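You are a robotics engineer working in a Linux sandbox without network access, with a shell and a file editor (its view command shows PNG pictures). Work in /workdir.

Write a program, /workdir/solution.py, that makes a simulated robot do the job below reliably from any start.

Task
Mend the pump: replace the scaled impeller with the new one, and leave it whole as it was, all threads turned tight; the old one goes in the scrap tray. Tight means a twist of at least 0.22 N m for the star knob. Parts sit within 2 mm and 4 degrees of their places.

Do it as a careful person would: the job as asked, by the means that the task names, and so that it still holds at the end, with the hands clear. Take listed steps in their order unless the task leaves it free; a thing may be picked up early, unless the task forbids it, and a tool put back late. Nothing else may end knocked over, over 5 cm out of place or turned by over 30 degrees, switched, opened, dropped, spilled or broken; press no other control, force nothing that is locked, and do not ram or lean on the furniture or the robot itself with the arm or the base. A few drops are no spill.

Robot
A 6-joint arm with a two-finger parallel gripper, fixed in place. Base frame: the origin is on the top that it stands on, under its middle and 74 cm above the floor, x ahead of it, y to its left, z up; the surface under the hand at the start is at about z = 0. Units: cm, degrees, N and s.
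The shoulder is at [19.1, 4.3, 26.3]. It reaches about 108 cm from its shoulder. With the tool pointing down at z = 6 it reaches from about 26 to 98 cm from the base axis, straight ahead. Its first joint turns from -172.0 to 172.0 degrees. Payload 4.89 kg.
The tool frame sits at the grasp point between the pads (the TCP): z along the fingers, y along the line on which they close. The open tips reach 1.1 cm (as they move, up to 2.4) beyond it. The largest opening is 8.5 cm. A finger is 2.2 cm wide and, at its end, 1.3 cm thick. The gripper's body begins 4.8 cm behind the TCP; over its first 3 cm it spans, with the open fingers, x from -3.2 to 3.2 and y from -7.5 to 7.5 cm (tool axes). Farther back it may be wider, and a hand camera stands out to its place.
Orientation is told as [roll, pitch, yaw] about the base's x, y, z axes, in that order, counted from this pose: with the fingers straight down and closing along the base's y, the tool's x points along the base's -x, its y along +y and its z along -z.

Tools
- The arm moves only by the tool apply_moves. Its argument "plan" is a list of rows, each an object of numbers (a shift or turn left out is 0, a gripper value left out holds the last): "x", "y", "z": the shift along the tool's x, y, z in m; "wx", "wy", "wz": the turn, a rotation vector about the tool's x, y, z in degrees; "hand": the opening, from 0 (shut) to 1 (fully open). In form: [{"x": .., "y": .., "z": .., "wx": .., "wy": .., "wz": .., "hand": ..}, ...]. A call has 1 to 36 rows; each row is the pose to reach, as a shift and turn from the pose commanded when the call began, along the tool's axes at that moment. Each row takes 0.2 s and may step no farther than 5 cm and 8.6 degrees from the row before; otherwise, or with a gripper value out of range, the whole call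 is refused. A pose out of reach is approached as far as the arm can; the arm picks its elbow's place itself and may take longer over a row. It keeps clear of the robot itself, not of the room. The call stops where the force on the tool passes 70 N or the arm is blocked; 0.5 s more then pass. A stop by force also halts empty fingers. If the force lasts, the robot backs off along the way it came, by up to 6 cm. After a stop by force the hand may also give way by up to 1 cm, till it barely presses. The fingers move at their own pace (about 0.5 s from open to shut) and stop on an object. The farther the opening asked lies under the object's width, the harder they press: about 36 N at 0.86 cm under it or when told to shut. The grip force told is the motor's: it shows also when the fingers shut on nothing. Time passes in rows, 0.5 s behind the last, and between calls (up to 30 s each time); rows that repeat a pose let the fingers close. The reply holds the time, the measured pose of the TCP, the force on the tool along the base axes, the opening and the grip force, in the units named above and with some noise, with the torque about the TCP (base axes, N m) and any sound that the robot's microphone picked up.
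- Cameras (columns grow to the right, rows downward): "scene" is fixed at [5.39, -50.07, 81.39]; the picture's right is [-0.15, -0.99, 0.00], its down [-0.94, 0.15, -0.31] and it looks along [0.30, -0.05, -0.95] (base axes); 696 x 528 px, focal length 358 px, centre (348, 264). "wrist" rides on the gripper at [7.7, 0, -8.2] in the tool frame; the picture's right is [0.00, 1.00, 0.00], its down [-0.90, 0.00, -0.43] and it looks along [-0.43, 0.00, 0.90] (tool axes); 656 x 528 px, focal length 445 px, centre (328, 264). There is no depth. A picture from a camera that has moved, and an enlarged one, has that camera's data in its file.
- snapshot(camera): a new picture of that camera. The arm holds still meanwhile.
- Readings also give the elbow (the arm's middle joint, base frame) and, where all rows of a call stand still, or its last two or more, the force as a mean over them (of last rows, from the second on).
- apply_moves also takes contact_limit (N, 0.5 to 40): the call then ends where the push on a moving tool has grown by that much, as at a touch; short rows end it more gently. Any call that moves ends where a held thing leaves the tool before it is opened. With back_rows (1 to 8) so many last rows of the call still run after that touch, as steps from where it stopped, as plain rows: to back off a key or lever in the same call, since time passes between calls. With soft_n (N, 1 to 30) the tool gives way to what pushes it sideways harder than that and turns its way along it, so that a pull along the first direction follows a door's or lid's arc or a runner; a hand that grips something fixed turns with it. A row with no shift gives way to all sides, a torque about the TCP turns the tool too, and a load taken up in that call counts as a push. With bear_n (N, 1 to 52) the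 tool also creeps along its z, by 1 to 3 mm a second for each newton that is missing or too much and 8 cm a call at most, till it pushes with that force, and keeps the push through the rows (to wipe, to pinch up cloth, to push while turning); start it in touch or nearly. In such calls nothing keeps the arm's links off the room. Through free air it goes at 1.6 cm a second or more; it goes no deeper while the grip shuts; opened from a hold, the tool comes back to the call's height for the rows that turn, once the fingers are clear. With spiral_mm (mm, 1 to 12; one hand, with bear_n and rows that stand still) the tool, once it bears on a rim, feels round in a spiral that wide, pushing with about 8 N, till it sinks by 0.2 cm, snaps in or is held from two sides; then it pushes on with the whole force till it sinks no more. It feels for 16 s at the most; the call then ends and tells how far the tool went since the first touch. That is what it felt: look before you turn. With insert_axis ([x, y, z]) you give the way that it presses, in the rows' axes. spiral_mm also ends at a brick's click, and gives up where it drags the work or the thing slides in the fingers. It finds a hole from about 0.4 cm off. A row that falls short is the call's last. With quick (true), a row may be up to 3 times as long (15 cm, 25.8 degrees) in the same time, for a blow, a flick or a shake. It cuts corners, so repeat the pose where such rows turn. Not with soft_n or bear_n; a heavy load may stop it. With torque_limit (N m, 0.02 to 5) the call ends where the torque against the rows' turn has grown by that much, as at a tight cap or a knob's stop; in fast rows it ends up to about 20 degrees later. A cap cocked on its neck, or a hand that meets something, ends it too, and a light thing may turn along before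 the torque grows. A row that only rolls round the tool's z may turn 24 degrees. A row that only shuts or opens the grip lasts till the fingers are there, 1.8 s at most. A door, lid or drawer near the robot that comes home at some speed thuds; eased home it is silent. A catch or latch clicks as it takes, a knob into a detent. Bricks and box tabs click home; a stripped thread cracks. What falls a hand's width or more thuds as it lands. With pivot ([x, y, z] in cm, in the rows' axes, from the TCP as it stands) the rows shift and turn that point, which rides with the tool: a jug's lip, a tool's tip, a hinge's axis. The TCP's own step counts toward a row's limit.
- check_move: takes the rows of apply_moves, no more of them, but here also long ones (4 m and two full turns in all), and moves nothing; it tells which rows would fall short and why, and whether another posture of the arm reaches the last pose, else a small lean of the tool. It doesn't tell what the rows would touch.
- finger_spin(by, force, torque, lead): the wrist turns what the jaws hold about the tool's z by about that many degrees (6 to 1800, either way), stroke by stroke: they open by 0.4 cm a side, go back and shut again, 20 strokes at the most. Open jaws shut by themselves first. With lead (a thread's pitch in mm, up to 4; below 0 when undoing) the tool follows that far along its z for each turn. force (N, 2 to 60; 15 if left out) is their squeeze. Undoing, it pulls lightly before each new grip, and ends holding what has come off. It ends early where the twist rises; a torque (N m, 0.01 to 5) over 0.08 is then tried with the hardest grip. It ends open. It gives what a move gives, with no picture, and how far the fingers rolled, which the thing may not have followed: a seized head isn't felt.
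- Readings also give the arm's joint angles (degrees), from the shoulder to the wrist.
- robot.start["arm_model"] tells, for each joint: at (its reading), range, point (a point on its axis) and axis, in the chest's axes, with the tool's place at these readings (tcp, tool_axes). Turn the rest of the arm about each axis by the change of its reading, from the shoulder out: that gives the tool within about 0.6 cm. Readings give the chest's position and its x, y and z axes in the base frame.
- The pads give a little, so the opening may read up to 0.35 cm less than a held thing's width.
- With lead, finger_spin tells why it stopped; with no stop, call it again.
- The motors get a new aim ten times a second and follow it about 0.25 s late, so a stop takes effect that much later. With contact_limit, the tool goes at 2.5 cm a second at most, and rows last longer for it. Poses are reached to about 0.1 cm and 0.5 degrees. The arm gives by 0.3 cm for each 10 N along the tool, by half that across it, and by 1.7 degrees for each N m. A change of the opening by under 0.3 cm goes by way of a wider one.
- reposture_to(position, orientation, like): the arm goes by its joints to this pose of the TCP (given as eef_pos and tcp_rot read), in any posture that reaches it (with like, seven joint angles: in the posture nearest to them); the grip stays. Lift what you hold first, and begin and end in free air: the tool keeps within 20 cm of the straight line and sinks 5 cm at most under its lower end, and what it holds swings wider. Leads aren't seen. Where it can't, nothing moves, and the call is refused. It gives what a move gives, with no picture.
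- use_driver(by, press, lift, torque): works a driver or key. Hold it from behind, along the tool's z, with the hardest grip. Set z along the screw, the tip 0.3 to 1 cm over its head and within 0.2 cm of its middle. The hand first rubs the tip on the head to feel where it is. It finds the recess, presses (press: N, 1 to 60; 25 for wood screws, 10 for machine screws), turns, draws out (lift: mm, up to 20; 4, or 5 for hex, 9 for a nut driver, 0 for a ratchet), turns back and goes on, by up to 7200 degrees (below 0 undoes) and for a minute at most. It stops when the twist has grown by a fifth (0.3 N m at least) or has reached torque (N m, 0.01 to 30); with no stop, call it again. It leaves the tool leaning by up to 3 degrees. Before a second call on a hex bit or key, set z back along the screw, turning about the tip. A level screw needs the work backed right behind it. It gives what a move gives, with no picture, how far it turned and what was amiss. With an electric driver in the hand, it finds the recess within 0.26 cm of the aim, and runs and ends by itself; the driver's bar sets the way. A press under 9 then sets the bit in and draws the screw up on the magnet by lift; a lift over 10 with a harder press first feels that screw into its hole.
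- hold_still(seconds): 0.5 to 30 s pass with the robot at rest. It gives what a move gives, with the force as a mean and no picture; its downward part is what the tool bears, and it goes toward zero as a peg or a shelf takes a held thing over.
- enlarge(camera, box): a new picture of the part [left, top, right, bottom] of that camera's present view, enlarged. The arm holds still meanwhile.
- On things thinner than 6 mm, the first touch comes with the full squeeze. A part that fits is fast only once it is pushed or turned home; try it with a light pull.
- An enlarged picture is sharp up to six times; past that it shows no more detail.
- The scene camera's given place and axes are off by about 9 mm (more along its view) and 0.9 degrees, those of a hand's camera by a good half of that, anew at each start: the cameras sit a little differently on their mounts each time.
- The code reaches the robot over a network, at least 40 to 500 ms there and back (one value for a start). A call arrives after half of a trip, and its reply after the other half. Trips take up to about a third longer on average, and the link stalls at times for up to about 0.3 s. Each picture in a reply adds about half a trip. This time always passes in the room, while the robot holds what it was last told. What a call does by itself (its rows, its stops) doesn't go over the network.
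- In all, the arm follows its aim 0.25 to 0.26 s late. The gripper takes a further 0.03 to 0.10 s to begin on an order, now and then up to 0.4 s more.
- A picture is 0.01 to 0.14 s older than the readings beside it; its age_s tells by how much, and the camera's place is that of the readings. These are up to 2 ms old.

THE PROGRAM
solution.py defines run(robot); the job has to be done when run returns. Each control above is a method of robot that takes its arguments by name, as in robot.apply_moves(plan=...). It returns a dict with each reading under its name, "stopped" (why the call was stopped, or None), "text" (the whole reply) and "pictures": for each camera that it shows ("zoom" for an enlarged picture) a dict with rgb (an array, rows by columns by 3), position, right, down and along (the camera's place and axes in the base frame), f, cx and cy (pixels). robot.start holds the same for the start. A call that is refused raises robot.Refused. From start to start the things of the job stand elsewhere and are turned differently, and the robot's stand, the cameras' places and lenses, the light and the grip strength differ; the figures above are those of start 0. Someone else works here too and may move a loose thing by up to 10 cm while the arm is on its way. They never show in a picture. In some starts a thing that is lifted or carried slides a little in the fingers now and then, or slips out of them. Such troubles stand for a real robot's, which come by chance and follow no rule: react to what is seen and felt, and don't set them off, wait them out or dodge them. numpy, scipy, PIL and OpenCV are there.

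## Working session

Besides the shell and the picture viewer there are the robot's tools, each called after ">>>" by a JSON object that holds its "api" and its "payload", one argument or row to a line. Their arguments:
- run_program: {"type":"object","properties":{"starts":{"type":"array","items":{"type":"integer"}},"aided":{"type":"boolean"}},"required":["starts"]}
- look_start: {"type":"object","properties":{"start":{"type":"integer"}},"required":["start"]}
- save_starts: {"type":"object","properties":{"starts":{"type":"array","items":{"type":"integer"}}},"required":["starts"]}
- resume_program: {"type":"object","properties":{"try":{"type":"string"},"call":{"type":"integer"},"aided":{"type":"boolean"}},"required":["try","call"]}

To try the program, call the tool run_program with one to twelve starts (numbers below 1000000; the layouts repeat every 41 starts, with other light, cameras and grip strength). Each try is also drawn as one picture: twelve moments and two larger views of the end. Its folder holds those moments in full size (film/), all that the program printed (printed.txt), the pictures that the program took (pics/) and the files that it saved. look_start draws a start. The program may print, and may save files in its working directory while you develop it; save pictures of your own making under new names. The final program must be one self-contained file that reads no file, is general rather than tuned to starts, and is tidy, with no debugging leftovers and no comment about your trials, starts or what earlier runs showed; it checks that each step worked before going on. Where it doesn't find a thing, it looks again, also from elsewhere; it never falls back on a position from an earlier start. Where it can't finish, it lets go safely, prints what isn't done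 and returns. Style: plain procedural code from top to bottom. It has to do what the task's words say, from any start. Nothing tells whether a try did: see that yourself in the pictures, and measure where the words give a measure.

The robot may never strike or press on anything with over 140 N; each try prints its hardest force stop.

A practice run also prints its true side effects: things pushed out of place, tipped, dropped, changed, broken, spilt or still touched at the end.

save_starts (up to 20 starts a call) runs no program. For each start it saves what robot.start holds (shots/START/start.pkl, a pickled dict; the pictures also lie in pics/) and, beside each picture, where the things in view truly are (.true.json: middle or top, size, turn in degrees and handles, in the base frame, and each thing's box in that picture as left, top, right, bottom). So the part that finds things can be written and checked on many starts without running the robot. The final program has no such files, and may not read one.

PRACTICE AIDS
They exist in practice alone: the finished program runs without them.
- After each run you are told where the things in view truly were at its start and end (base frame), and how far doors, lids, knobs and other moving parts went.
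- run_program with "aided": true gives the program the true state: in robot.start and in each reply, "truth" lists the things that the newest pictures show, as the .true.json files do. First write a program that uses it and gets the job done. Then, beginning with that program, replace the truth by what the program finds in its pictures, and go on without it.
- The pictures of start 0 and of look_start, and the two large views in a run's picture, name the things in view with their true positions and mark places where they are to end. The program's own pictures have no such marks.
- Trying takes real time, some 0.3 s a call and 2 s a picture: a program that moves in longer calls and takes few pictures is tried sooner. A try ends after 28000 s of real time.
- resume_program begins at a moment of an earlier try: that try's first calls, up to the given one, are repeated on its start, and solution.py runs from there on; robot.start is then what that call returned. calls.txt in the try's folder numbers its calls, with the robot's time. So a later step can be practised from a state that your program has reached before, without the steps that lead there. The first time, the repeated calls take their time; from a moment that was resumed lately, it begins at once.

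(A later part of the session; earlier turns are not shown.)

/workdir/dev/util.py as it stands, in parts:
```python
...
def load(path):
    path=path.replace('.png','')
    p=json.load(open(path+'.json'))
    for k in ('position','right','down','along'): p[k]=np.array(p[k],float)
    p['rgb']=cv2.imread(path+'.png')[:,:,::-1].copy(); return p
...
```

View /workdir/runs/031_start40/film.png

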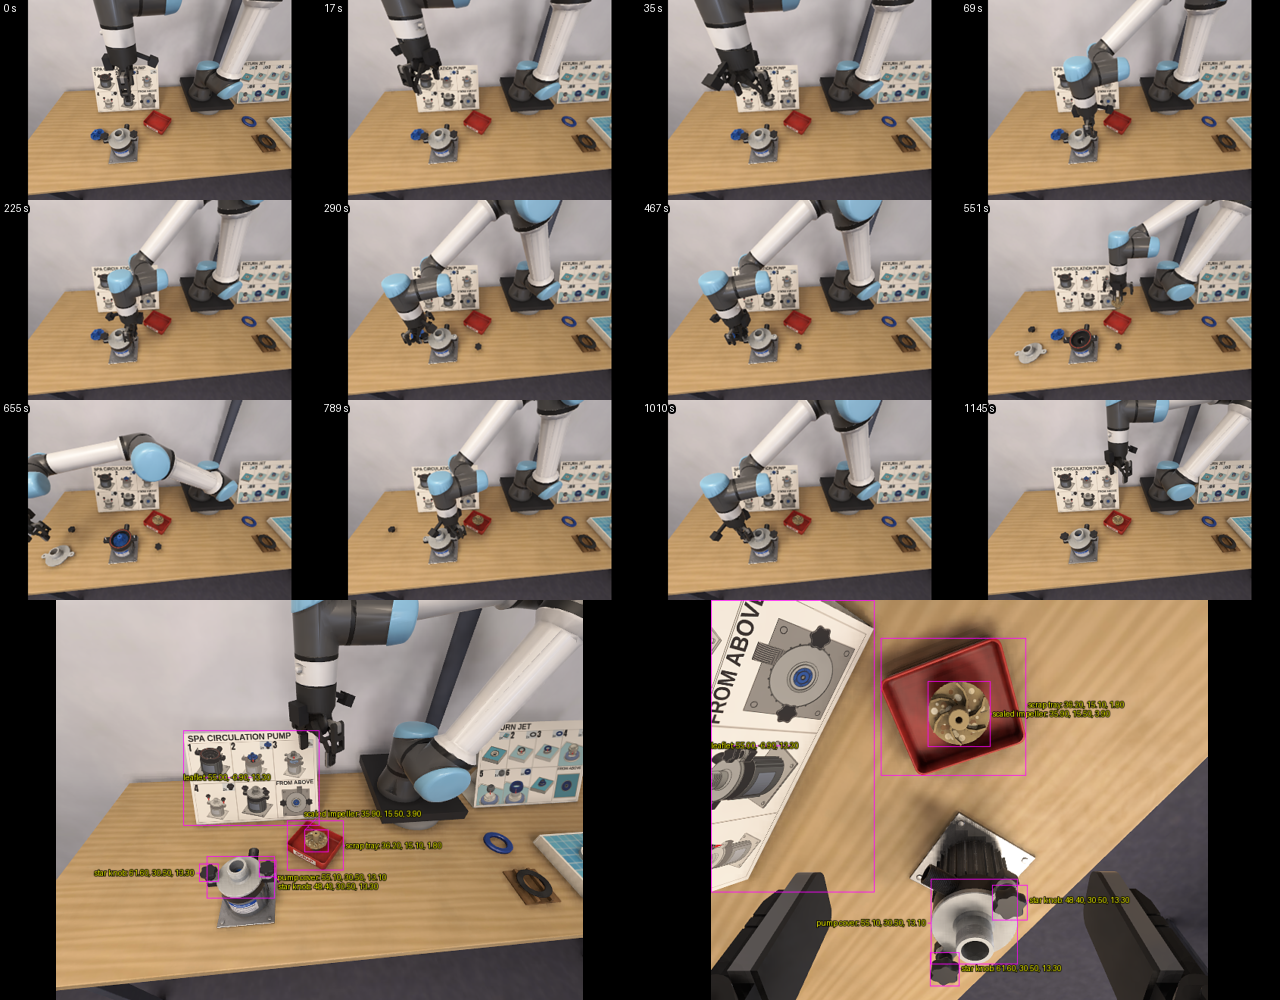

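```bash
cd /workdir; ls runs/031_start40/pics | head -8; cat runs/031_start40/pics/$(ls runs/031_start40/pics | grep wrist.json | head -2 | tail -1) | head -c 600; echo; cat > dev/audit.py <<'EOF'
import sys,glob,json,os,numpy as np
for d in sorted(glob.glob('/workdir/runs/%s_*'%sys.argv[1])):
    fs=sorted(glob.glob(d+'/pics/*wrist.json'),key=lambda f:int(os.path.basename(f).split('_')[0]))
    zs=[]
    for f in fs:
        j=json.load(open(f)); zs.append((int(os.path.basename(f).split('_')[0]),j['position'][2]))
    spins=[l.split()[0] for l in open(d+'/calls.txt') if 'finger_spin' in l]
    print(os.path.basename(d),len(fs),'pics; high looks',[(n,round(z)) for n,z in zs[7:] if z>36],'spins',len(spins))
EOF
python dev/audit.py 031; echo; python dev/audit.py 030
```

```text
000_scene.json
000_scene.png
000_wrist.json
000_wrist.png
001_scene.json
001_scene.png
002_zoom.json
002_zoom.png
{"position": [60.82, 23.2, 48.31], "right": [-0.4386, -0.8987, -0.0016], "down": [-0.8107, 0.3948, 0.4323], "along": [-0.3879, 0.1909, -0.9017], "f": 444.8, "cx": 328.0, "cy": 264.0, "age_s": 0.022}
031_start172 67 pics; high looks [] spins 14
031_start173 63 pics; high looks [] spins 14
031_start174 63 pics; high looks [] spins 14
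031_start175 69 pics; high looks [(212, 41)] spins 14
031_start176 67 pics; high looks [(144, 40)] spins 14
031_start177 64 pics; high looks [] spins 14
031_start178 67 pics; high looks [] spins 14
031_start179 64 pics; high looks [] spins 14
031_start180 66 pics; high looks [] spins 14
031_start181 64 pics; high looks [] spins 14
031_start182 69 pics; high looks [(148, 40)] spins 14
031_start40 67 pics; high looks [(149, 40)] spins 14

030_start159 63 pics; high looks [] spins 14
030_start160 67 pics; high looks [(164, 40)] spins 14
030_start161 64 pics; high looks [] spins 14
030_start162 62 pics; high looks [] spins 14
030_start164 62 pics; high looks [] spins 14
030_start165 73 pics; high looks [(94, 40), (97, 47), (209, 40)] spins 14
030_start166 62 pics; high looks [] spins 14
030_start167 62 pics; high looks [] spins 14
030_start168 63 pics; high looks [] spins 14
030_start169 62 pics; high looks [] spins 14
030_start170 81 pics; high looks [(131, 40), (161, 40)] spins 14
030_start171 64 pics; high looks [] spins 14
```

```bash
cd /workdir; cat > dev/sheet.py <<'EOF'
import sys,glob,os,cv2,numpy as np
rows=[]
for a in sys.argv[2:]:
    run,n=a.split(':'); n=int(n)
    fs=sorted(glob.glob(f'/workdir/runs/{run}/pics/*wrist.png'),key=lambda f:int(os.path.basename(f).split('_')[0]))
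    i=[int(os.path.basename(f).split('_')[0]) for f in fs].index(n); ims=[]
    for f in fs[i-int(sys.argv[1]):i+2]:
        im=cv2.resize(cv2.imread(f),(380,306)); cv2.putText(im,run[4:]+' '+os.path.basename(f)[:3],(5,20),0,0.6,(0,255,255),2); ims.append(im)
    rows.append(np.hstack(ims))
cv2.imwrite('/tmp/m.png',np.vstack(rows))
EOF
python dev/sheet.py 3 031_start175:212 031_start176:144 031_start182:148 031_start40:149
python - <<'EOF'
import glob,os,cv2,numpy as np,json
ims=[]
for s in (40,173,179,181):
    d=f'/workdir/runs/031_start{s}'
    fs=sorted(glob.glob(d+'/pics/*wrist.png'),key=lambda f:int(os.path.basename(f).split('_')[0]))
    row=[]
    # the look after the impeller is let go (camera about 26 cm high), and the look down the closed pump's inlet
    c=[f for f in fs if 25.5<json.load(open(f[:-3]+'json'))['position'][2]<26.8]
    def blue(f):
        im=cv2.imread(f).astype(int); return ((im[...,0]-im[...,2])>50).mean()
    f=max(c,key=lambda f:(blue(f)>0.01,int(os.path.basename(f).split('_')[0]) if blue(f)>0.01 else 0))
    for g in (f,fs[-3]):
        im=cv2.resize(cv2.imread(g),(470,378)); cv2.putText(im,f'{s} '+os.path.basename(g)[:3],(5,20),0,0.6,(0,255,255),2); row.append(im)
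    ims.append(np.vstack(row))
cv2.imwrite('/tmp/m2.png',np.hstack(ims))
EOF
```

```text
(no output)
```

View /tmp/m.png

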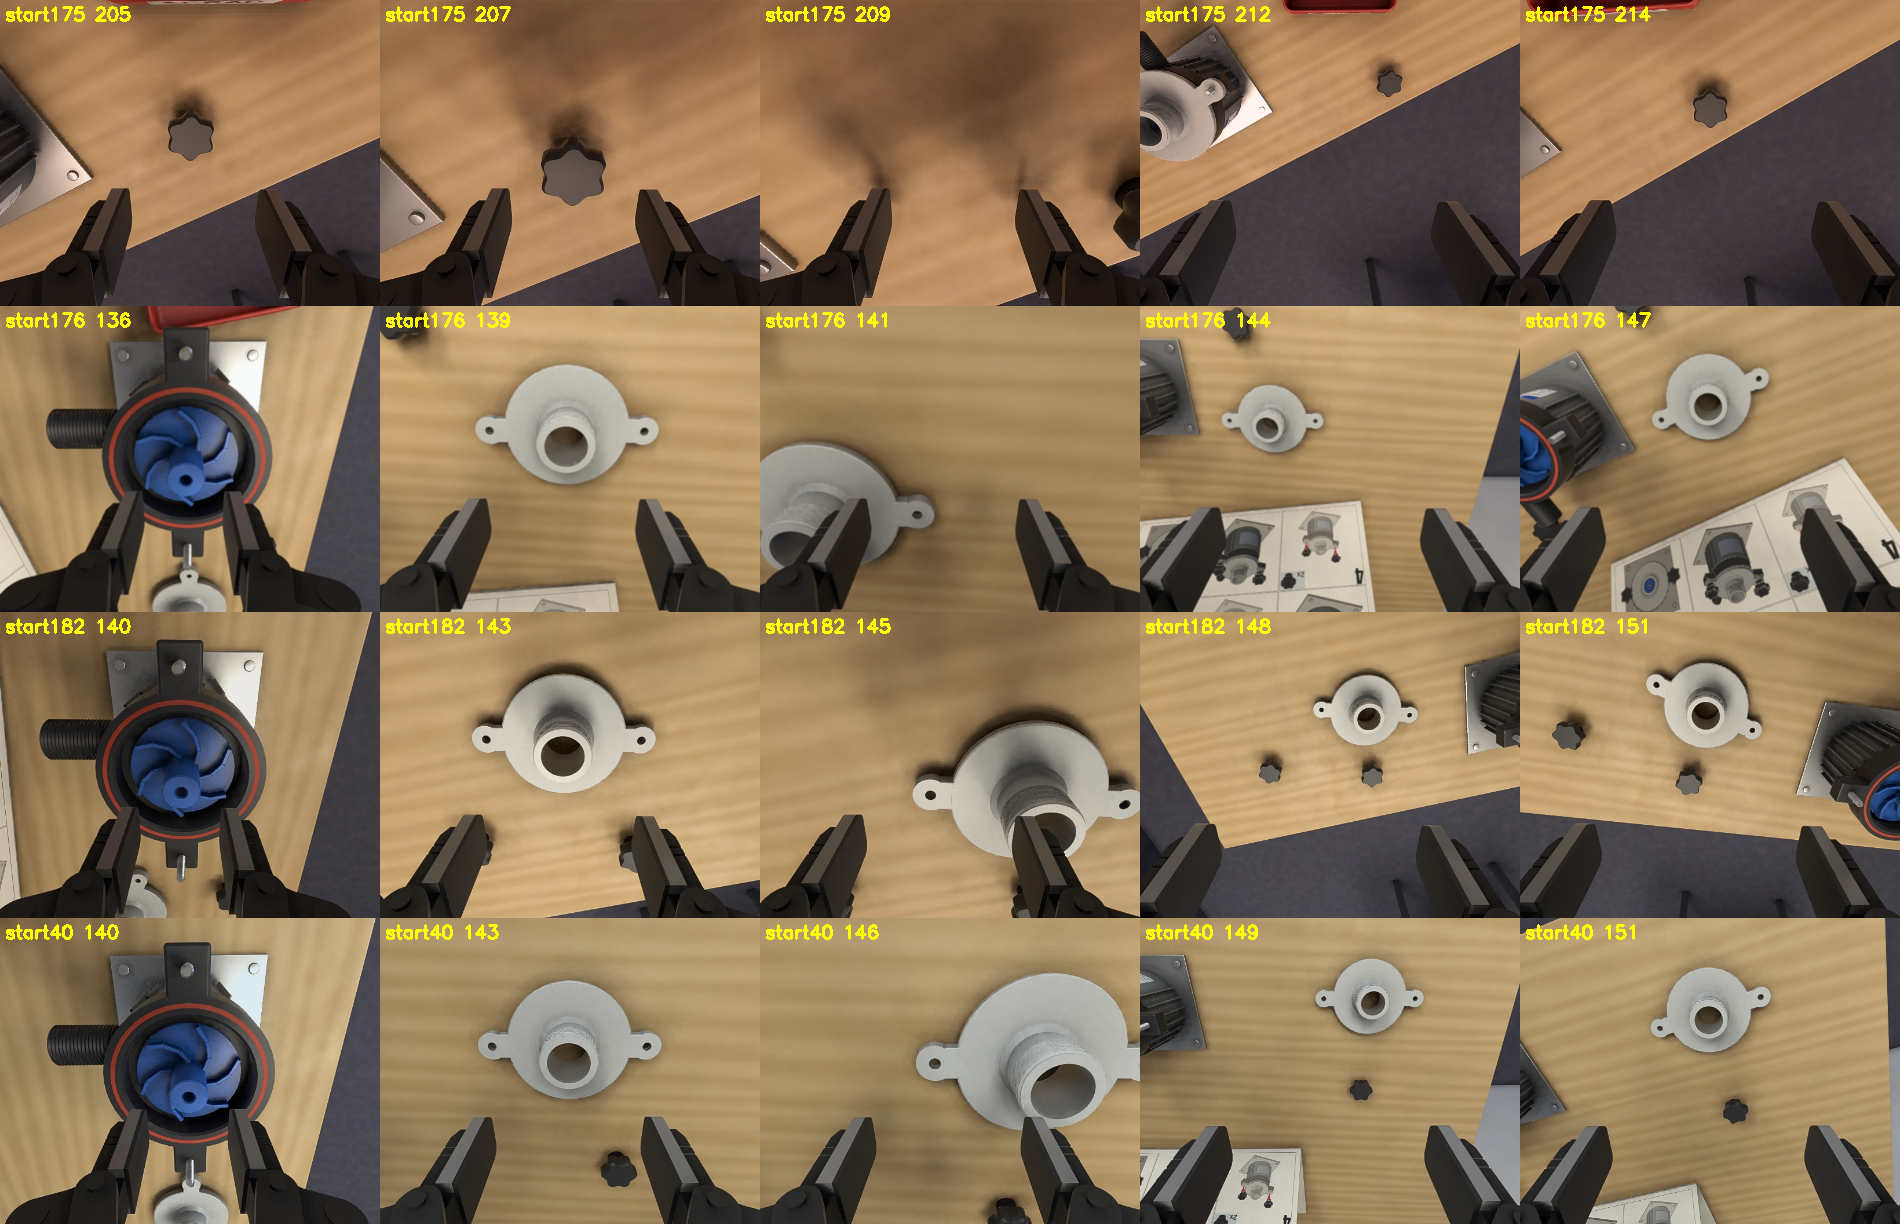

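View /tmp/m2.png

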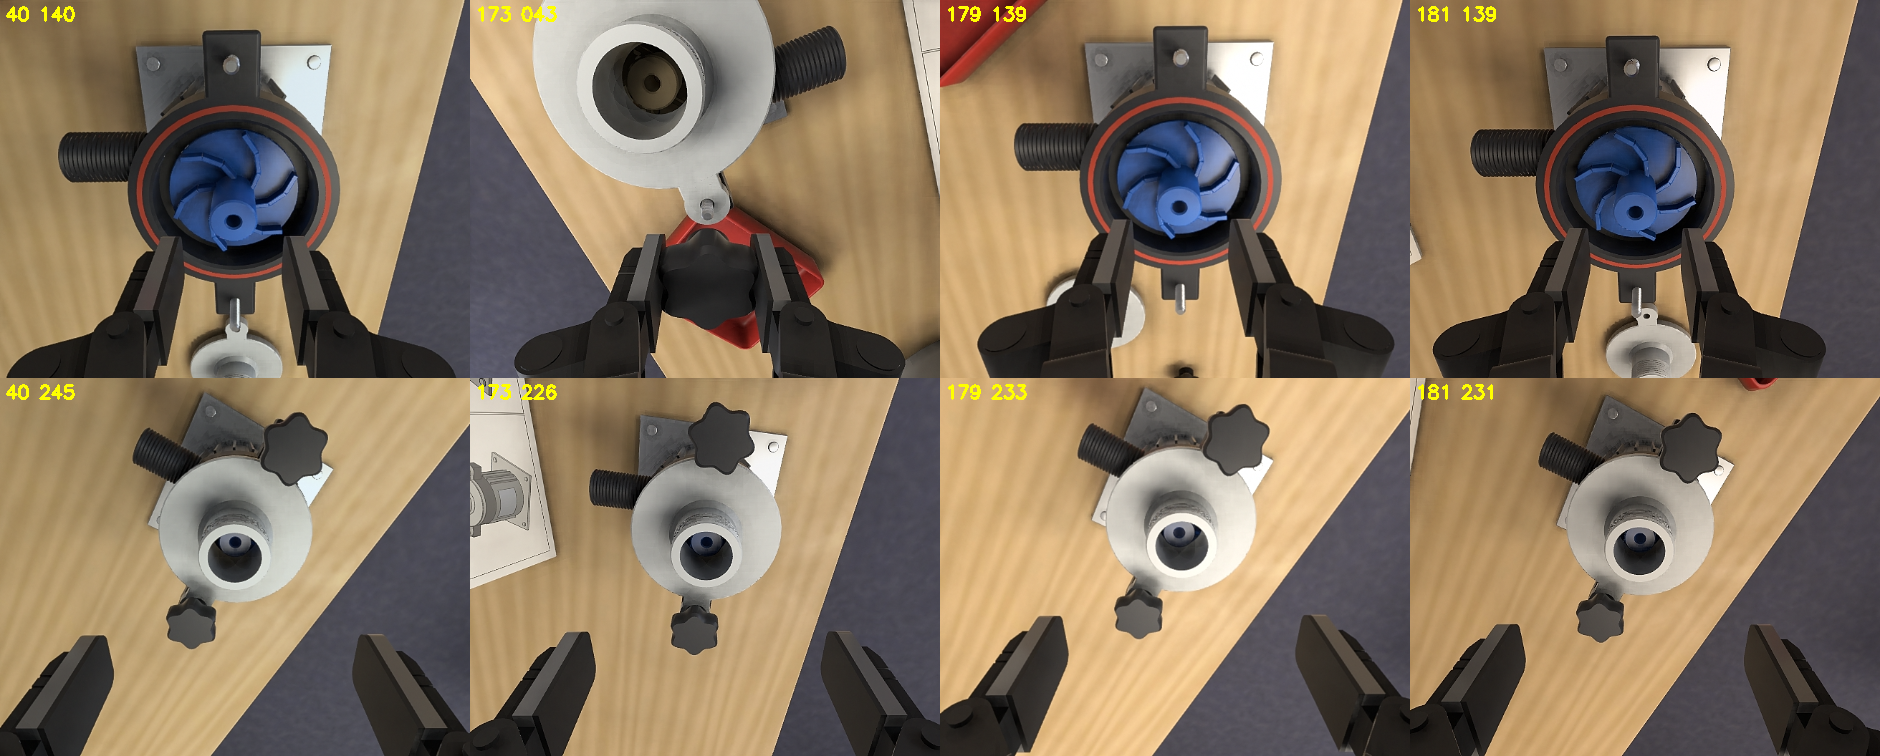

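>>> {"api": "run_program", "payload": {
  "starts": [183,184,185,186,187,188,189,190,191,192,193,194]
}}

```text
start 183: the program ran to its end; ended at 1103 s after 208 calls; force stops 0; side effects: none; picture: runs/032_start183/film.png
truly, at the start (base frame, cm): new impeller middle [23.1, -55.3, 3.5], turned -179.0 degrees; pump cover middle [30.4, -65.0, 13.1], turned 90.0 degrees; star knob middle [30.4, -71.6, 13.4], turned 90.0 degrees; star knob middle [30.4, -58.4, 13.4], turned 90.0 degrees; scaled impeller middle [30.4, -65.0, 9.4], turned 90.0 degrees; pump scrap top [26.4, -41.7, 0.4], turned 89.0 degrees; scrap tray middle [26.4, -41.7, 1.8], turned 89.0 degrees
truly, at the end (base frame, cm): new impeller middle [30.5, -64.9, 9.4], turned 123.0 degrees; pump cover middle [30.5, -64.9, 13.1], turned 90.0 degrees; star knob middle [30.4, -71.6, 13.4], turned -35.0 degrees; star knob middle [30.4, -58.4, 13.4], turned 74.0 degrees; scaled impeller middle [26.5, -41.8, 3.9], turned 90.0 degrees; pump scrap top [26.4, -41.7, 0.4], turned 89.0 degrees; scrap tray middle [26.4, -41.7, 1.8], turned 89.0 degrees; leaflet middle [-3.4, -56.2, 13.3], turned 86.0 degrees
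The pump is mended.

start 184: the program ran to its end; ended at 1159 s after 220 calls; force stops 0; side effects: none; picture: runs/032_start184/film.png
truly, at the start (base frame, cm): new impeller middle [13.8, -76.2, 3.5], turned -39.0 degrees; pump cover middle [30.5, -65.0, 13.1], turned 90.0 degrees; star knob middle [30.5, -71.6, 13.4], turned 90.0 degrees; star knob middle [30.5, -58.4, 13.4], turned 90.0 degrees; scaled impeller middle [30.5, -65.0, 9.4], turned 90.0 degrees; pump scrap top [23.8, -45.9, 0.4], turned -97.0 degrees; leaflet middle [-9.4, -59.9, 13.3], turned 84.0 degrees; scrap tray middle [23.8, -45.9, 1.8], turned -97.0 degrees
truly, at the end (base frame, cm): new impeller middle [30.5, -64.9, 9.4], turned -114.0 degrees; pump cover middle [30.4, -65.1, 13.1], turned 90.0 degrees; star knob middle [30.5, -71.6, 13.4], turned -154.0 degrees; star knob middle [30.5, -58.4, 13.4], turned -155.0 degrees; scaled impeller middle [23.6, -46.0, 3.9], turned 90.0 degrees; scrap tray middle [23.8, -45.9, 1.8], turned -97.0 degrees; leaflet middle [-9.4, -59.9, 13.3], turned 84.0 degrees
The pump is mended.

start 185: the program ran to its end; ended at 1175 s after 218 calls; force stops 0; side effects: none; picture: runs/032_start185/film.png
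truly, at the start (base frame, cm): new impeller middle [25.6, -82.9, 3.5], turned -58.0 degrees; pump cover middle [30.5, -65.0, 13.1], turned 90.0 degrees; star knob middle [30.5, -71.6, 13.4], turned 90.0 degrees; star knob middle [30.5, -58.4, 13.4], turned 90.0 degrees; scaled impeller middle [30.5, -65.0, 9.4], turned 90.0 degrees; pump scrap top [28.0, -47.1, 0.4], turned 171.0 degrees
truly, at the end (base frame, cm): new impeller middle [30.5, -65.0, 9.4], turned -149.0 degrees; pump cover middle [30.6, -65.0, 13.1], turned 90.0 degrees; star knob middle [30.5, -71.6, 13.4], turned -156.0 degrees; star knob middle [30.5, -58.4, 13.4], turned 88.0 degrees; scaled impeller middle [28.1, -47.2, 3.9], turned 90.0 degrees; pump scrap top [28.0, -47.1, 0.4], turned 171.0 degrees; scrap tray middle [28.0, -47.1, 1.8], turned 171.0 degrees; leaflet middle [-4.9, -63.0, 13.3], turned 83.0 degrees
The pump is mended.

start 186: the program ran to its end; ended at 1189 s after 209 calls; force stops 0; side effects: none; picture: runs/032_start186/film.png
truly, at the start (base frame, cm): new impeller middle [80.4, 13.5, 3.5], turned -143.0 degrees; pump cover middle [55.0, 25.5, 13.1], turned 180.0 degrees; star knob middle [61.6, 25.5, 13.3], turned 180.0 degrees; star knob middle [48.4, 25.5, 13.3], turned 180.0 degrees; pump scrap top [34.2, 25.8, 0.4], turned 169.0 degrees; leaflet middle [64.6, -13.2, 13.3], turned -172.0 degrees; scrap tray middle [34.2, 25.8, 1.8], turned 169.0 degrees
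truly, at the end (base frame, cm): pump cover middle [54.9, 25.5, 13.1], turned -180.0 degrees; star knob middle [61.6, 25.5, 13.3], turned 119.0 degrees; star knob middle [48.4, 25.5, 13.3], turned 175.0 degrees; scaled impeller middle [34.2, 25.9, 3.9], turned -165.0 degrees; pump scrap top [34.2, 25.8, 0.4], turned 169.0 degrees; scrap tray middle [34.2, 25.8, 1.8], turned 169.0 degrees
The pump is mended.

start 187: the program ran to its end; ended at 1164 s after 242 calls; force stops 0; side effects: none; picture: runs/032_start187/film.png
truly, at the start (base frame, cm): new impeller middle [78.7, 23.3, 3.5], turned -140.0 degrees; pump cover middle [55.0, 25.5, 13.1], turned 180.0 degrees; star knob middle [61.6, 25.5, 13.3], turned 180.0 degrees; star knob middle [48.4, 25.5, 13.3], turned 180.0 degrees; scaled impeller middle [55.0, 25.5, 9.4], turned 180.0 degrees; pump scrap top [35.4, 25.4, 0.4], turned -160.0 degrees; scrap tray middle [35.4, 25.4, 1.8], turned -160.0 degrees
truly, at the end (base frame, cm): new impeller middle [55.0, 25.4, 9.4], turned -36.0 degrees; pump cover middle [54.9, 25.4, 13.1], turned 180.0 degrees; star knob middle [61.6, 25.5, 13.3], turned 59.0 degrees; star knob middle [48.4, 25.5, 13.3], turned 54.0 degrees; scaled impeller middle [35.5, 25.0, 3.9], turned 180.0 degrees; pump scrap top [35.4, 25.4, 0.4], turned -160.0 degrees; scrap tray middle [35.4, 25.4, 1.8], turned -160.0 degrees
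The pump is mended.

start 188: the program ran to its end; ended at 1070 s after 223 calls; force stops 0; side effects: none; picture: runs/032_start188/film.png
truly, at the start (base frame, cm): new impeller middle [70.0, 6.3, 3.5], turned 156.0 degrees; pump cover middle [50.0, 25.5, 13.1], turned 180.0 degrees; star knob middle [56.6, 25.5, 13.3], turned 180.0 degrees; star knob middle [43.4, 25.5, 13.3], turned 180.0 degrees; pump scrap top [24.3, 27.9, 0.4], turned 146.0 degrees; scrap tray middle [24.3, 27.9, 1.8], turned 146.0 degrees
truly, at the end (base frame, cm): new impeller middle [50.1, 25.5, 9.4], turned -144.0 degrees; pump cover middle [50.1, 25.5, 13.1], turned 180.0 degrees; star knob middle [56.6, 25.5, 13.3], turned 118.0 degrees; star knob middle [43.4, 25.5, 13.3], turned 117.0 degrees; scaled impeller middle [24.5, 27.6, 3.9], turned 75.0 degrees; pump scrap top [24.3, 27.9, 0.4], turned 146.0 degrees
The pump is mended.

start 189: the program ran to its end; ended at 1187 s after 232 calls; force stops 0; side effects: none; picture: runs/032_start189/film.png
truly, at the start (base frame, cm): new impeller middle [54.8, 33.8, 3.5], turned 29.0 degrees; pump cover middle [40.0, 30.5, 13.1], turned 180.0 degrees; star knob middle [46.6, 30.5, 13.3], turned 180.0 degrees; star knob middle [33.4, 30.5, 13.3], turned 180.0 degrees; pump scrap top [20.6, 31.5, 0.4], turned 121.0 degrees; scrap tray middle [20.6, 31.5, 1.8], turned 121.0 degrees
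truly, at the end (base frame, cm): new impeller middle [40.1, 30.5, 9.4], turned 105.0 degrees; pump cover middle [40.0, 30.4, 13.1], turned -180.0 degrees; star knob middle [46.6, 30.5, 13.3], turned 114.0 degrees; star knob middle [33.4, 30.5, 13.3], turned 135.0 degrees; scaled impeller middle [20.2, 30.9, 3.9], turned 30.0 degrees; pump scrap top [20.6, 31.5, 0.4], turned 121.0 degrees; scrap tray middle [20.6, 31.5, 1.8], turned 121.0 degrees
The pump is mended.

start 190: the program ran to its end; ended at 1075 s after 223 calls; force stops 0; side effects: none; picture: runs/032_start190/film.png
truly, at the start (base frame, cm): new impeller middle [55.9, 13.6, 3.5], turned -71.0 degrees; pump cover middle [50.0, 30.5, 13.1], turned 180.0 degrees; star knob middle [56.6, 30.5, 13.3], turned 180.0 degrees; star knob middle [43.4, 30.5, 13.3], turned 180.0 degrees; scaled impeller middle [50.0, 30.5, 9.4], turned 180.0 degrees; pump scrap top [36.4, 20.3, 0.4], turned -168.0 degrees
truly, at the end (base frame, cm): new impeller middle [50.1, 30.5, 9.4], turned -115.0 degrees; pump cover middle [50.0, 30.5, 13.1], turned -180.0 degrees; star knob middle [56.6, 30.5, 13.3], turned 121.0 degrees; star knob middle [43.4, 30.5, 13.3], turned 53.0 degrees; scaled impeller middle [36.1, 20.1, 3.9], turned 164.0 degrees; pump scrap top [36.4, 20.3, 0.4], turned -168.0 degrees; scrap tray middle [36.4, 20.3, 1.8], turned -168.0 degrees; leaflet middle [40.8, -6.1, 13.3], turned 174.0 degrees
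The pump is mended.

start 191: the program ran to its end; ended at 1088 s after 211 calls; force stops 0; side effects: none; picture: runs/032_start191/film.png
truly, at the start (base frame, cm): new impeller middle [23.3, -83.0, 3.5], turned 93.0 degrees; pump cover middle [30.5, -65.0, 13.1], turned 90.0 degrees; star knob middle [30.5, -71.6, 13.4], turned 90.0 degrees; star knob middle [30.5, -58.4, 13.4], turned 90.0 degrees; scaled impeller middle [30.5, -65.0, 9.4], turned 90.0 degrees; pump scrap top [26.2, -45.7, 0.4], turned 127.0 degrees; scrap tray middle [26.2, -45.7, 1.8], turned 127.0 degrees
truly, at the end (base frame, cm): new impeller middle [30.5, -65.1, 9.4], turned 2.0 degrees; pump cover middle [30.5, -65.1, 13.1], turned 90.0 degrees; star knob middle [30.5, -71.6, 13.4], turned -157.0 degrees; star knob middle [30.5, -58.4, 13.4], turned 28.0 degrees; scaled impeller middle [26.4, -46.0, 3.9], turned 90.0 degrees; pump scrap top [26.2, -45.7, 0.4], turned 127.0 degrees; scrap tray middle [26.2, -45.7, 1.8], turned 127.0 degrees
The pump is mended.

start 192: the program ran to its end; ended at 1323 s after 274 calls; force stops 0; side effects: none; picture: runs/032_start192/film.png
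truly, at the start (base frame, cm): new impeller middle [34.5, -79.5, 3.5], turned 32.0 degrees; pump cover middle [30.4, -55.0, 13.1], turned 90.0 degrees; star knob middle [30.4, -61.6, 13.4], turned 90.0 degrees; star knob middle [30.4, -48.4, 13.4], turned 90.0 degrees; scaled impeller middle [30.4, -55.0, 9.4], turned 90.0 degrees; pump scrap top [33.6, -38.4, 0.4], turned 161.0 degrees; rubber gasket middle [33.3, 23.0, 1.9], turned 90.0 degrees
truly, at the end (base frame, cm): new impeller middle [30.5, -55.0, 9.4], turned 147.0 degrees; pump cover middle [30.5, -55.0, 13.1], turned 90.0 degrees; star knob middle [30.4, -61.6, 13.4], turned 23.0 degrees; star knob middle [30.4, -48.4, 13.4], turned 151.0 degrees; scaled impeller middle [33.8, -38.4, 3.9], turned 105.0 degrees; pump scrap top [33.6, -38.4, 0.4], turned 161.0 degrees; scrap tray middle [33.6, -38.4, 1.8], turned 161.0 degrees
The pump is mended.

start 193: the program ran to its end; ended at 1127 s after 206 calls; force stops 0; side effects: none; picture: runs/032_start193/film.png
truly, at the start (base frame, cm): new impeller middle [53.4, -53.6, 3.5], turned -103.0 degrees; pump cover middle [39.3, -45.6, 13.1], turned 135.0 degrees; star knob middle [43.9, -50.3, 13.3], turned 135.0 degrees; star knob middle [34.6, -40.9, 13.3], turned 135.0 degrees; scaled impeller middle [39.3, -45.6, 9.4], turned 135.0 degrees; pump scrap top [15.1, -35.6, 0.4], turned 113.0 degrees
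truly, at the end (base frame, cm): new impeller middle [39.3, -45.7, 9.4], turned 152.0 degrees; pump cover middle [39.3, -45.7, 13.1], turned 135.0 degrees; star knob middle [43.9, -50.3, 13.3], turned 130.0 degrees; star knob middle [34.6, -40.9, 13.3], turned -168.0 degrees; scaled impeller middle [15.1, -35.2, 3.9], turned 105.0 degrees; pump scrap top [15.1, -35.6, 0.4], turned 113.0 degrees; scrap tray middle [15.1, -35.6, 1.8], turned 113.0 degrees
The pump is mended.

start 194: the program ran to its end; ended at 1036 s after 206 calls; force stops 0; side effects: none; picture: runs/032_start194/film.png
truly, at the start (base frame, cm): new impeller middle [61.1, 14.1, 3.5], turned 147.0 degrees; pump cover middle [50.0, 30.5, 13.1], turned -180.0 degrees; star knob middle [56.6, 30.5, 13.3], turned -180.0 degrees; star knob middle [43.4, 30.5, 13.3], turned -180.0 degrees; pump scrap top [28.4, 35.2, 0.4], turned -170.0 degrees; leaflet middle [42.2, -9.7, 13.3], turned -175.0 degrees
truly, at the end (base frame, cm): pump cover middle [50.1, 30.5, 13.1], turned -180.0 degrees; star knob middle [56.6, 30.5, 13.3], turned -123.0 degrees; star knob middle [43.4, 30.5, 13.3], turned 55.0 degrees; scaled impeller middle [28.4, 35.2, 3.9], turned -165.0 degrees; pump scrap top [28.4, 35.2, 0.4], turned -170.0 degrees; scrap tray middle [28.4, 35.2, 1.8], turned -170.0 degrees
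The pump is mended.
```

>>> {"api": "run_program", "payload": {
  "starts": [195,196,197,198,199,200,201,202,203,205,206,207]
}}

```text
start 195: the program ran to its end; ended at 1153 s after 241 calls; force stops 0; side effects: none; picture: runs/033_start195/film.png
truly, at the start (base frame, cm): new impeller middle [76.3, 13.1, 3.5], turned -48.0 degrees; pump cover middle [55.0, 30.5, 13.1], turned 180.0 degrees; star knob middle [61.6, 30.5, 13.3], turned 180.0 degrees; star knob middle [48.4, 30.5, 13.3], turned 180.0 degrees; pump scrap top [37.1, 34.4, 0.4], turned -168.0 degrees; scrap tray middle [37.1, 34.4, 1.8], turned -168.0 degrees
truly, at the end (base frame, cm): new impeller middle [55.1, 30.5, 9.4], turned -123.0 degrees; pump cover middle [55.1, 30.4, 13.1], turned -180.0 degrees; star knob middle [48.4, 30.5, 13.3], turned 172.0 degrees; scaled impeller middle [37.2, 34.5, 3.9], turned -170.0 degrees; pump scrap top [37.1, 34.4, 0.4], turned -168.0 degrees; scrap tray middle [37.1, 34.4, 1.8], turned -168.0 degrees; leaflet middle [43.3, 3.0, 13.3], turned 177.0 degrees
The pump is mended.

start 196: the program ran to its end; ended at 1025 s after 202 calls; force stops 0; side effects: none; picture: runs/033_start196/film.png
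truly, at the start (base frame, cm): new impeller middle [30.6, -73.1, 3.5], turned -175.0 degrees; pump cover middle [25.5, -60.0, 13.1], turned 90.0 degrees; star knob middle [25.5, -66.6, 13.4], turned 90.0 degrees; star knob middle [25.5, -53.4, 13.4], turned 90.0 degrees; scaled impeller middle [25.5, -60.0, 9.4], turned 90.0 degrees; pump scrap top [21.4, -34.0, 0.4], turned 92.0 degrees; scrap tray middle [21.4, -34.0, 1.8], turned 92.0 degrees; leaflet middle [-10.4, -62.6, 13.3], turned 99.0 degrees
truly, at the end (base frame, cm): new impeller middle [25.5, -60.0, 9.4], turned 92.0 degrees; pump cover middle [25.5, -60.0, 13.1], turned 90.0 degrees; star knob middle [25.5, -66.6, 13.4], turned -94.0 degrees; star knob middle [25.5, -53.4, 13.4], turned 28.0 degrees; scaled impeller middle [21.2, -34.2, 3.9], turned 90.0 degrees; pump scrap top [21.4, -34.0, 0.4], turned 92.0 degrees; scrap tray middle [21.4, -34.0, 1.8], turned 92.0 degrees
The pump is mended.

start 197: the program ran to its end; ended at 1087 s after 217 calls; force stops 0; side effects: none; picture: runs/033_start197/film.png
truly, at the start (base frame, cm): new impeller middle [80.6, -43.8, 3.5], turned 7.0 degrees; pump cover middle [60.5, -24.4, 13.1], turned 135.0 degrees; star knob middle [65.1, -29.1, 13.3], turned 135.0 degrees; star knob middle [55.8, -19.7, 13.3], turned 135.0 degrees; pump scrap top [42.2, -12.7, 0.4], turned -42.0 degrees; leaflet middle [44.4, -58.2, 13.3], turned 122.0 degrees
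truly, at the end (base frame, cm): pump cover middle [60.5, -24.4, 13.1], turned 135.0 degrees; star knob middle [65.1, -29.1, 13.3], turned -85.0 degrees; star knob middle [55.8, -19.7, 13.3], turned -168.0 degrees; scaled impeller middle [42.3, -12.9, 3.9], turned 135.0 degrees; pump scrap top [42.2, -12.7, 0.4], turned -42.0 degrees; scrap tray middle [42.2, -12.7, 1.8], turned -42.0 degrees
The pump is mended.

start 198: the program ran to its end; ended at 1089 s after 209 calls; force stops 0; side effects: none; picture: runs/033_start198/film.png
truly, at the start (base frame, cm): new impeller middle [18.4, -82.7, 3.5], turned -177.0 degrees; pump cover middle [30.4, -65.0, 13.1], turned 90.0 degrees; star knob middle [30.4, -71.6, 13.4], turned 90.0 degrees; star knob middle [30.4, -58.4, 13.4], turned 90.0 degrees; scaled impeller middle [30.4, -65.0, 9.4], turned 90.0 degrees; pump scrap top [15.1, -54.2, 0.4], turned 114.0 degrees; scrap tray middle [15.1, -54.2, 1.8], turned 114.0 degrees
truly, at the end (base frame, cm): new impeller middle [30.4, -65.0, 9.4], turned 108.0 degrees; pump cover middle [30.4, -64.9, 13.1], turned 90.0 degrees; star knob middle [30.4, -71.6, 13.4], turned -111.0 degrees; star knob middle [30.4, -58.4, 13.4], turned 149.0 degrees; scaled impeller middle [14.9, -53.6, 3.9], turned 75.0 degrees; pump scrap top [15.1, -54.2, 0.4], turned 114.0 degrees; scrap tray middle [15.1, -54.2, 1.8], turned 114.0 degrees; leaflet middle [-7.9, -60.8, 13.3], turned 80.0 degrees
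The pump is mended.

start 199: the program ran to its end; ended at 1046 s after 206 calls; force stops 0; side effects: none; picture: runs/033_start199/film.png
truly, at the start (base frame, cm): new impeller middle [64.1, 20.7, 3.5], turned -117.0 degrees; pump cover middle [45.0, 20.5, 13.1], turned -180.0 degrees; star knob middle [51.6, 20.5, 13.3], turned -180.0 degrees; star knob middle [38.4, 20.5, 13.3], turned -180.0 degrees; scaled impeller middle [45.0, 20.5, 9.4], turned 180.0 degrees; pump scrap top [26.0, 23.8, 0.4], turned -55.0 degrees; scrap tray middle [26.0, 23.8, 1.8], turned -55.0 degrees; leaflet middle [50.4, -7.9, 13.3], turned 167.0 degrees
truly, at the end (base frame, cm): new impeller middle [45.0, 20.5, 9.4], turned 153.0 degrees; pump cover middle [44.9, 20.6, 13.1], turned -180.0 degrees; star knob middle [51.6, 20.5, 13.3], turned -123.0 degrees; star knob middle [38.4, 20.5, 13.3], turned 171.0 degrees; scaled impeller middle [26.0, 23.9, 3.9], turned -165.0 degrees; pump scrap top [26.0, 23.8, 0.4], turned -55.0 degrees; scrap tray middle [26.0, 23.8, 1.8], turned -55.0 degrees
The pump is mended.

start 200: the program ran to its end; ended at 1086 s after 214 calls; force stops 0; side effects: none; picture: runs/033_start200/film.png
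truly, at the start (base frame, cm): new impeller middle [61.7, 20.7, 3.5], turned 160.0 degrees; pump cover middle [45.0, 30.5, 13.1], turned 180.0 degrees; star knob middle [51.6, 30.5, 13.3], turned 180.0 degrees; star knob middle [38.4, 30.5, 13.3], turned 180.0 degrees; scaled impeller middle [45.0, 30.5, 9.4], turned 180.0 degrees; pump scrap top [26.8, 31.5, 0.4], turned -166.0 degrees
truly, at the end (base frame, cm): new impeller middle [45.1, 30.5, 9.4], turned 85.0 degrees; pump cover middle [45.1, 30.6, 13.1], turned 180.0 degrees; star knob middle [51.6, 30.5, 13.3], turned 103.0 degrees; star knob middle [38.4, 30.5, 13.3], turned 176.0 degrees; scaled impeller middle [26.8, 31.4, 3.9], turned -165.0 degrees; pump scrap top [26.8, 31.5, 0.4], turned -166.0 degrees
The pump is mended.

start 201: the program ran to its end; ended at 1105 s after 207 calls; force stops 0; side effects: none; picture: runs/033_start201/film.png
truly, at the start (base frame, cm): new impeller middle [73.1, 27.8, 3.5], turned 0.0 degrees; pump cover middle [50.0, 30.5, 13.1], turned 180.0 degrees; star knob middle [56.6, 30.5, 13.3], turned 180.0 degrees; star knob middle [43.4, 30.5, 13.3], turned 180.0 degrees; scaled impeller middle [50.0, 30.5, 9.4], turned 180.0 degrees; pump scrap top [32.4, 22.3, 0.4], turned -141.0 degrees; leaflet middle [61.1, -4.8, 13.3], turned 172.0 degrees
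truly, at the end (base frame, cm): new impeller middle [50.1, 30.5, 9.4], turned -90.0 degrees; pump cover middle [50.0, 30.4, 13.1], turned -180.0 degrees; star knob middle [56.6, 30.5, 13.3], turned -70.0 degrees; star knob middle [43.4, 30.5, 13.3], turned -78.0 degrees; scaled impeller middle [32.6, 22.4, 3.9], turned 180.0 degrees; pump scrap top [32.4, 22.3, 0.4], turned -141.0 degrees; scrap tray middle [32.4, 22.3, 1.8], turned -141.0 degrees
The pump is mended.

start 202: the program ran to its end; ended at 1101 s after 211 calls; force stops 0; side effects: none; picture: runs/033_start202/film.png
truly, at the start (base frame, cm): new impeller middle [10.7, -81.8, 3.5], turned 49.0 degrees; pump cover middle [30.4, -65.0, 13.1], turned 90.0 degrees; star knob middle [30.4, -71.6, 13.4], turned 90.0 degrees; star knob middle [30.4, -58.4, 13.4], turned 90.0 degrees; scaled impeller middle [30.4, -65.0, 9.4], turned 90.0 degrees; pump scrap top [29.0, -43.6, 0.4], turned 177.0 degrees; leaflet middle [5.8, -51.4, 13.3], turned 82.0 degrees; scrap tray middle [29.0, -43.6, 1.8], turned 177.0 degrees
truly, at the end (base frame, cm): new impeller middle [30.5, -65.0, 9.4], turned 4.0 degrees; pump cover middle [30.5, -65.0, 13.1], turned 90.0 degrees; star knob middle [30.4, -71.6, 13.4], turned -155.0 degrees; star knob middle [30.4, -58.4, 13.4], turned -49.0 degrees; scaled impeller middle [29.0, -43.6, 3.9], turned 90.0 degrees; pump scrap top [29.0, -43.6, 0.4], turned 177.0 degrees; scrap tray middle [29.0, -43.6, 1.8], turned 177.0 degrees; leaflet middle [5.8, -51.4, 13.3], turned 82.0 degrees
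The pump is mended.

start 203: the program ran to its end; ended at 1027 s after 207 calls; force stops 0; side effects: none; picture: runs/033_start203/film.png
truly, at the start (base frame, cm): new impeller middle [37.9, 8.7, 3.5], turned 143.0 degrees; pump cover middle [45.0, 20.5, 13.1], turned -180.0 degrees; star knob middle [51.6, 20.5, 13.3], turned -180.0 degrees; star knob middle [38.4, 20.5, 13.3], turned -180.0 degrees; scaled impeller middle [45.0, 20.5, 9.4], turned 180.0 degrees; pump scrap top [26.7, 24.7, 0.4], turned 145.0 degrees; leaflet middle [51.3, -12.4, 13.3], turned 165.0 degrees; scrap tray middle [26.7, 24.7, 1.8], turned 145.0 degrees
truly, at the end (base frame, cm): new impeller middle [45.0, 20.4, 9.4], turned 70.0 degrees; pump cover middle [45.0, 20.4, 13.1], turned -180.0 degrees; star knob middle [51.6, 20.5, 13.3], turned 119.0 degrees; star knob middle [38.4, 20.5, 13.3], turned 49.0 degrees; scaled impeller middle [26.8, 24.4, 3.9], turned -135.0 degrees; pump scrap top [26.7, 24.7, 0.4], turned 145.0 degrees; scrap tray middle [26.7, 24.7, 1.8], turned 145.0 degrees
The pump is mended.

start 205: the program ran to its end; ended at 1052 s after 206 calls; force stops 0; side effects: none; picture: runs/033_start205/film.png
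truly, at the start (base frame, cm): new impeller middle [15.7, -74.1, 3.5], turned 5.0 degrees; pump cover middle [30.5, -65.0, 13.1], turned 90.0 degrees; star knob middle [30.5, -71.6, 13.4], turned 90.0 degrees; star knob middle [30.5, -58.4, 13.4], turned 90.0 degrees; scaled impeller middle [30.5, -65.0, 9.4], turned 90.0 degrees; pump scrap top [30.6, -47.4, 0.4], turned 173.0 degrees; scrap tray middle [30.6, -47.4, 1.8], turned 173.0 degrees
truly, at the end (base frame, cm): new impeller middle [30.6, -65.0, 9.4], turned -69.0 degrees; pump cover middle [30.5, -65.0, 13.1], turned 90.0 degrees; star knob middle [30.5, -71.6, 13.4], turned 84.0 degrees; star knob middle [30.5, -58.4, 13.4], turned 148.0 degrees; scaled impeller middle [30.6, -47.4, 3.9], turned 90.0 degrees; pump scrap top [30.6, -47.4, 0.4], turned 173.0 degrees; scrap tray middle [30.6, -47.4, 1.8], turned 173.0 degrees
The pump is mended.

start 206: the program ran to its end; ended at 1105 s after 216 calls; force stops 0; side effects: none; picture: runs/033_start206/film.png
truly, at the start (base frame, cm): new impeller middle [24.0, -86.3, 3.5], turned 20.0 degrees; pump cover middle [30.4, -65.0, 13.1], turned 90.0 degrees; star knob middle [30.4, -71.6, 13.4], turned 90.0 degrees; star knob middle [30.4, -58.4, 13.4], turned 90.0 degrees; scaled impeller middle [30.4, -65.0, 9.4], turned 90.0 degrees; pump scrap top [23.3, -43.0, 0.4], turned 62.0 degrees
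truly, at the end (base frame, cm): new impeller middle [30.4, -65.0, 9.4], turned -71.0 degrees; pump cover middle [30.4, -64.9, 13.1], turned 90.0 degrees; star knob middle [30.4, -71.6, 13.4], turned -157.0 degrees; star knob middle [30.4, -58.4, 13.4], turned 90.0 degrees; scaled impeller middle [22.9, -42.8, 3.9], turned 90.0 degrees; pump scrap top [23.3, -43.0, 0.4], turned 62.0 degrees; scrap tray middle [23.3, -43.0, 1.8], turned 62.0 degrees; leaflet middle [-0.7, -67.7, 13.3], turned 96.0 degrees
The pump is mended.

start 207: the program ran to its end; ended at 1078 s after 204 calls; force stops 0; side effects: none; picture: runs/033_start207/film.png
truly, at the start (base frame, cm): new impeller middle [13.1, -79.1, 3.5], turned 1.0 degrees; pump cover middle [30.5, -65.0, 13.1], turned 90.0 degrees; star knob middle [30.5, -71.6, 13.4], turned 90.0 degrees; star knob middle [30.5, -58.4, 13.4], turned 90.0 degrees; scaled impeller middle [30.5, -65.0, 9.4], turned 90.0 degrees; pump scrap top [15.6, -43.4, 0.4], turned 128.0 degrees; scrap tray middle [15.6, -43.4, 1.8], turned 128.0 degrees
truly, at the end (base frame, cm): new impeller middle [30.5, -65.1, 9.4], turned -74.0 degrees; pump cover middle [30.5, -65.1, 13.1], turned 90.0 degrees; star knob middle [30.5, -71.6, 13.4], turned 85.0 degrees; star knob middle [30.5, -58.4, 13.4], turned 148.0 degrees; scaled impeller middle [15.7, -43.6, 3.9], turned 75.0 degrees; pump scrap top [15.6, -43.4, 0.4], turned 128.0 degrees; scrap tray middle [15.6, -43.4, 1.8], turned 128.0 degrees; leaflet middle [-7.7, -59.4, 13.3], turned 94.0 degrees
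The pump is mended.
```

```bash
cd /workdir; python dev/audit.py 032; python dev/audit.py 033
```

```text
032_start183 64 pics; high looks [] spins 14
032_start184 68 pics; high looks [(146, 40)] spins 14
032_start185 69 pics; high looks [(34, 40)] spins 14
032_start186 64 pics; high looks [] spins 14
032_start187 75 pics; high looks [(93, 40), (95, 45), (195, 40)] spins 14
032_start188 69 pics; high looks [(174, 40), (249, 36)] spins 14
032_start189 72 pics; high looks [(94, 40), (97, 45), (260, 36)] spins 14
032_start190 69 pics; high looks [(113, 40)] spins 14
032_start191 65 pics; high looks [] spins 14
032_start192 86 pics; high looks [(125, 40), (143, 40), (209, 40)] spins 14
032_start193 64 pics; high looks [] spins 14
032_start194 62 pics; high looks [] spins 14
033_start195 76 pics; high looks [(94, 40), (96, 45), (170, 40)] spins 14
033_start196 62 pics; high looks [] spins 14
033_start197 65 pics; high looks [] spins 14
033_start198 65 pics; high looks [] spins 14
033_start199 63 pics; high looks [] spins 14
033_start200 66 pics; high looks [] spins 14
033_start201 63 pics; high looks [] spins 14
033_start202 64 pics; high looks [] spins 14
033_start203 64 pics; high looks [] spins 14
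033_start205 64 pics; high looks [] spins 14
033_start206 66 pics; high looks [(146, 40)] spins 14
033_start207 62 pics; high looks [] spins 14
```

```bash
cd /workdir; python - <<'EOF'
import glob,os,cv2,numpy as np,json
ims=[]
for r,s in ((32,186),(32,194),(33,197),(33,195)):
    d=f'/workdir/runs/0{r}_start{s}'
    fs=sorted(glob.glob(d+'/pics/*wrist.png'),key=lambda f:int(os.path.basename(f).split('_')[0]))
    row=[]
    for g in (fs[-4],fs[-3],sorted(glob.glob(d+'/film/*.png'))[-1]):
        im=cv2.resize(cv2.imread(g),(470,378)); cv2.putText(im,f'{s} '+os.path.basename(g)[:3],(5,20),0,0.6,(0,255,255),2); row.append(im)
    ims.append(np.vstack(row))
cv2.imwrite('/tmp/m2.png',np.hstack(ims))
EOF
sed -i 's/(380,306)/(300,241)/' dev/sheet.py
python dev/sheet.py 3 032_start184:146 032_start185:34 032_start187:93 032_start187:195 032_start188:174 032_start189:94 032_start190:113; cp /tmp/m.png /tmp/m3.png
python dev/sheet.py 3 032_start192:125 032_start192:143 032_start192:209 033_start195:94 033_start195:170 033_start206:146; cp /tmp/m.png /tmp/m4.png
```

```text
(no output)
```

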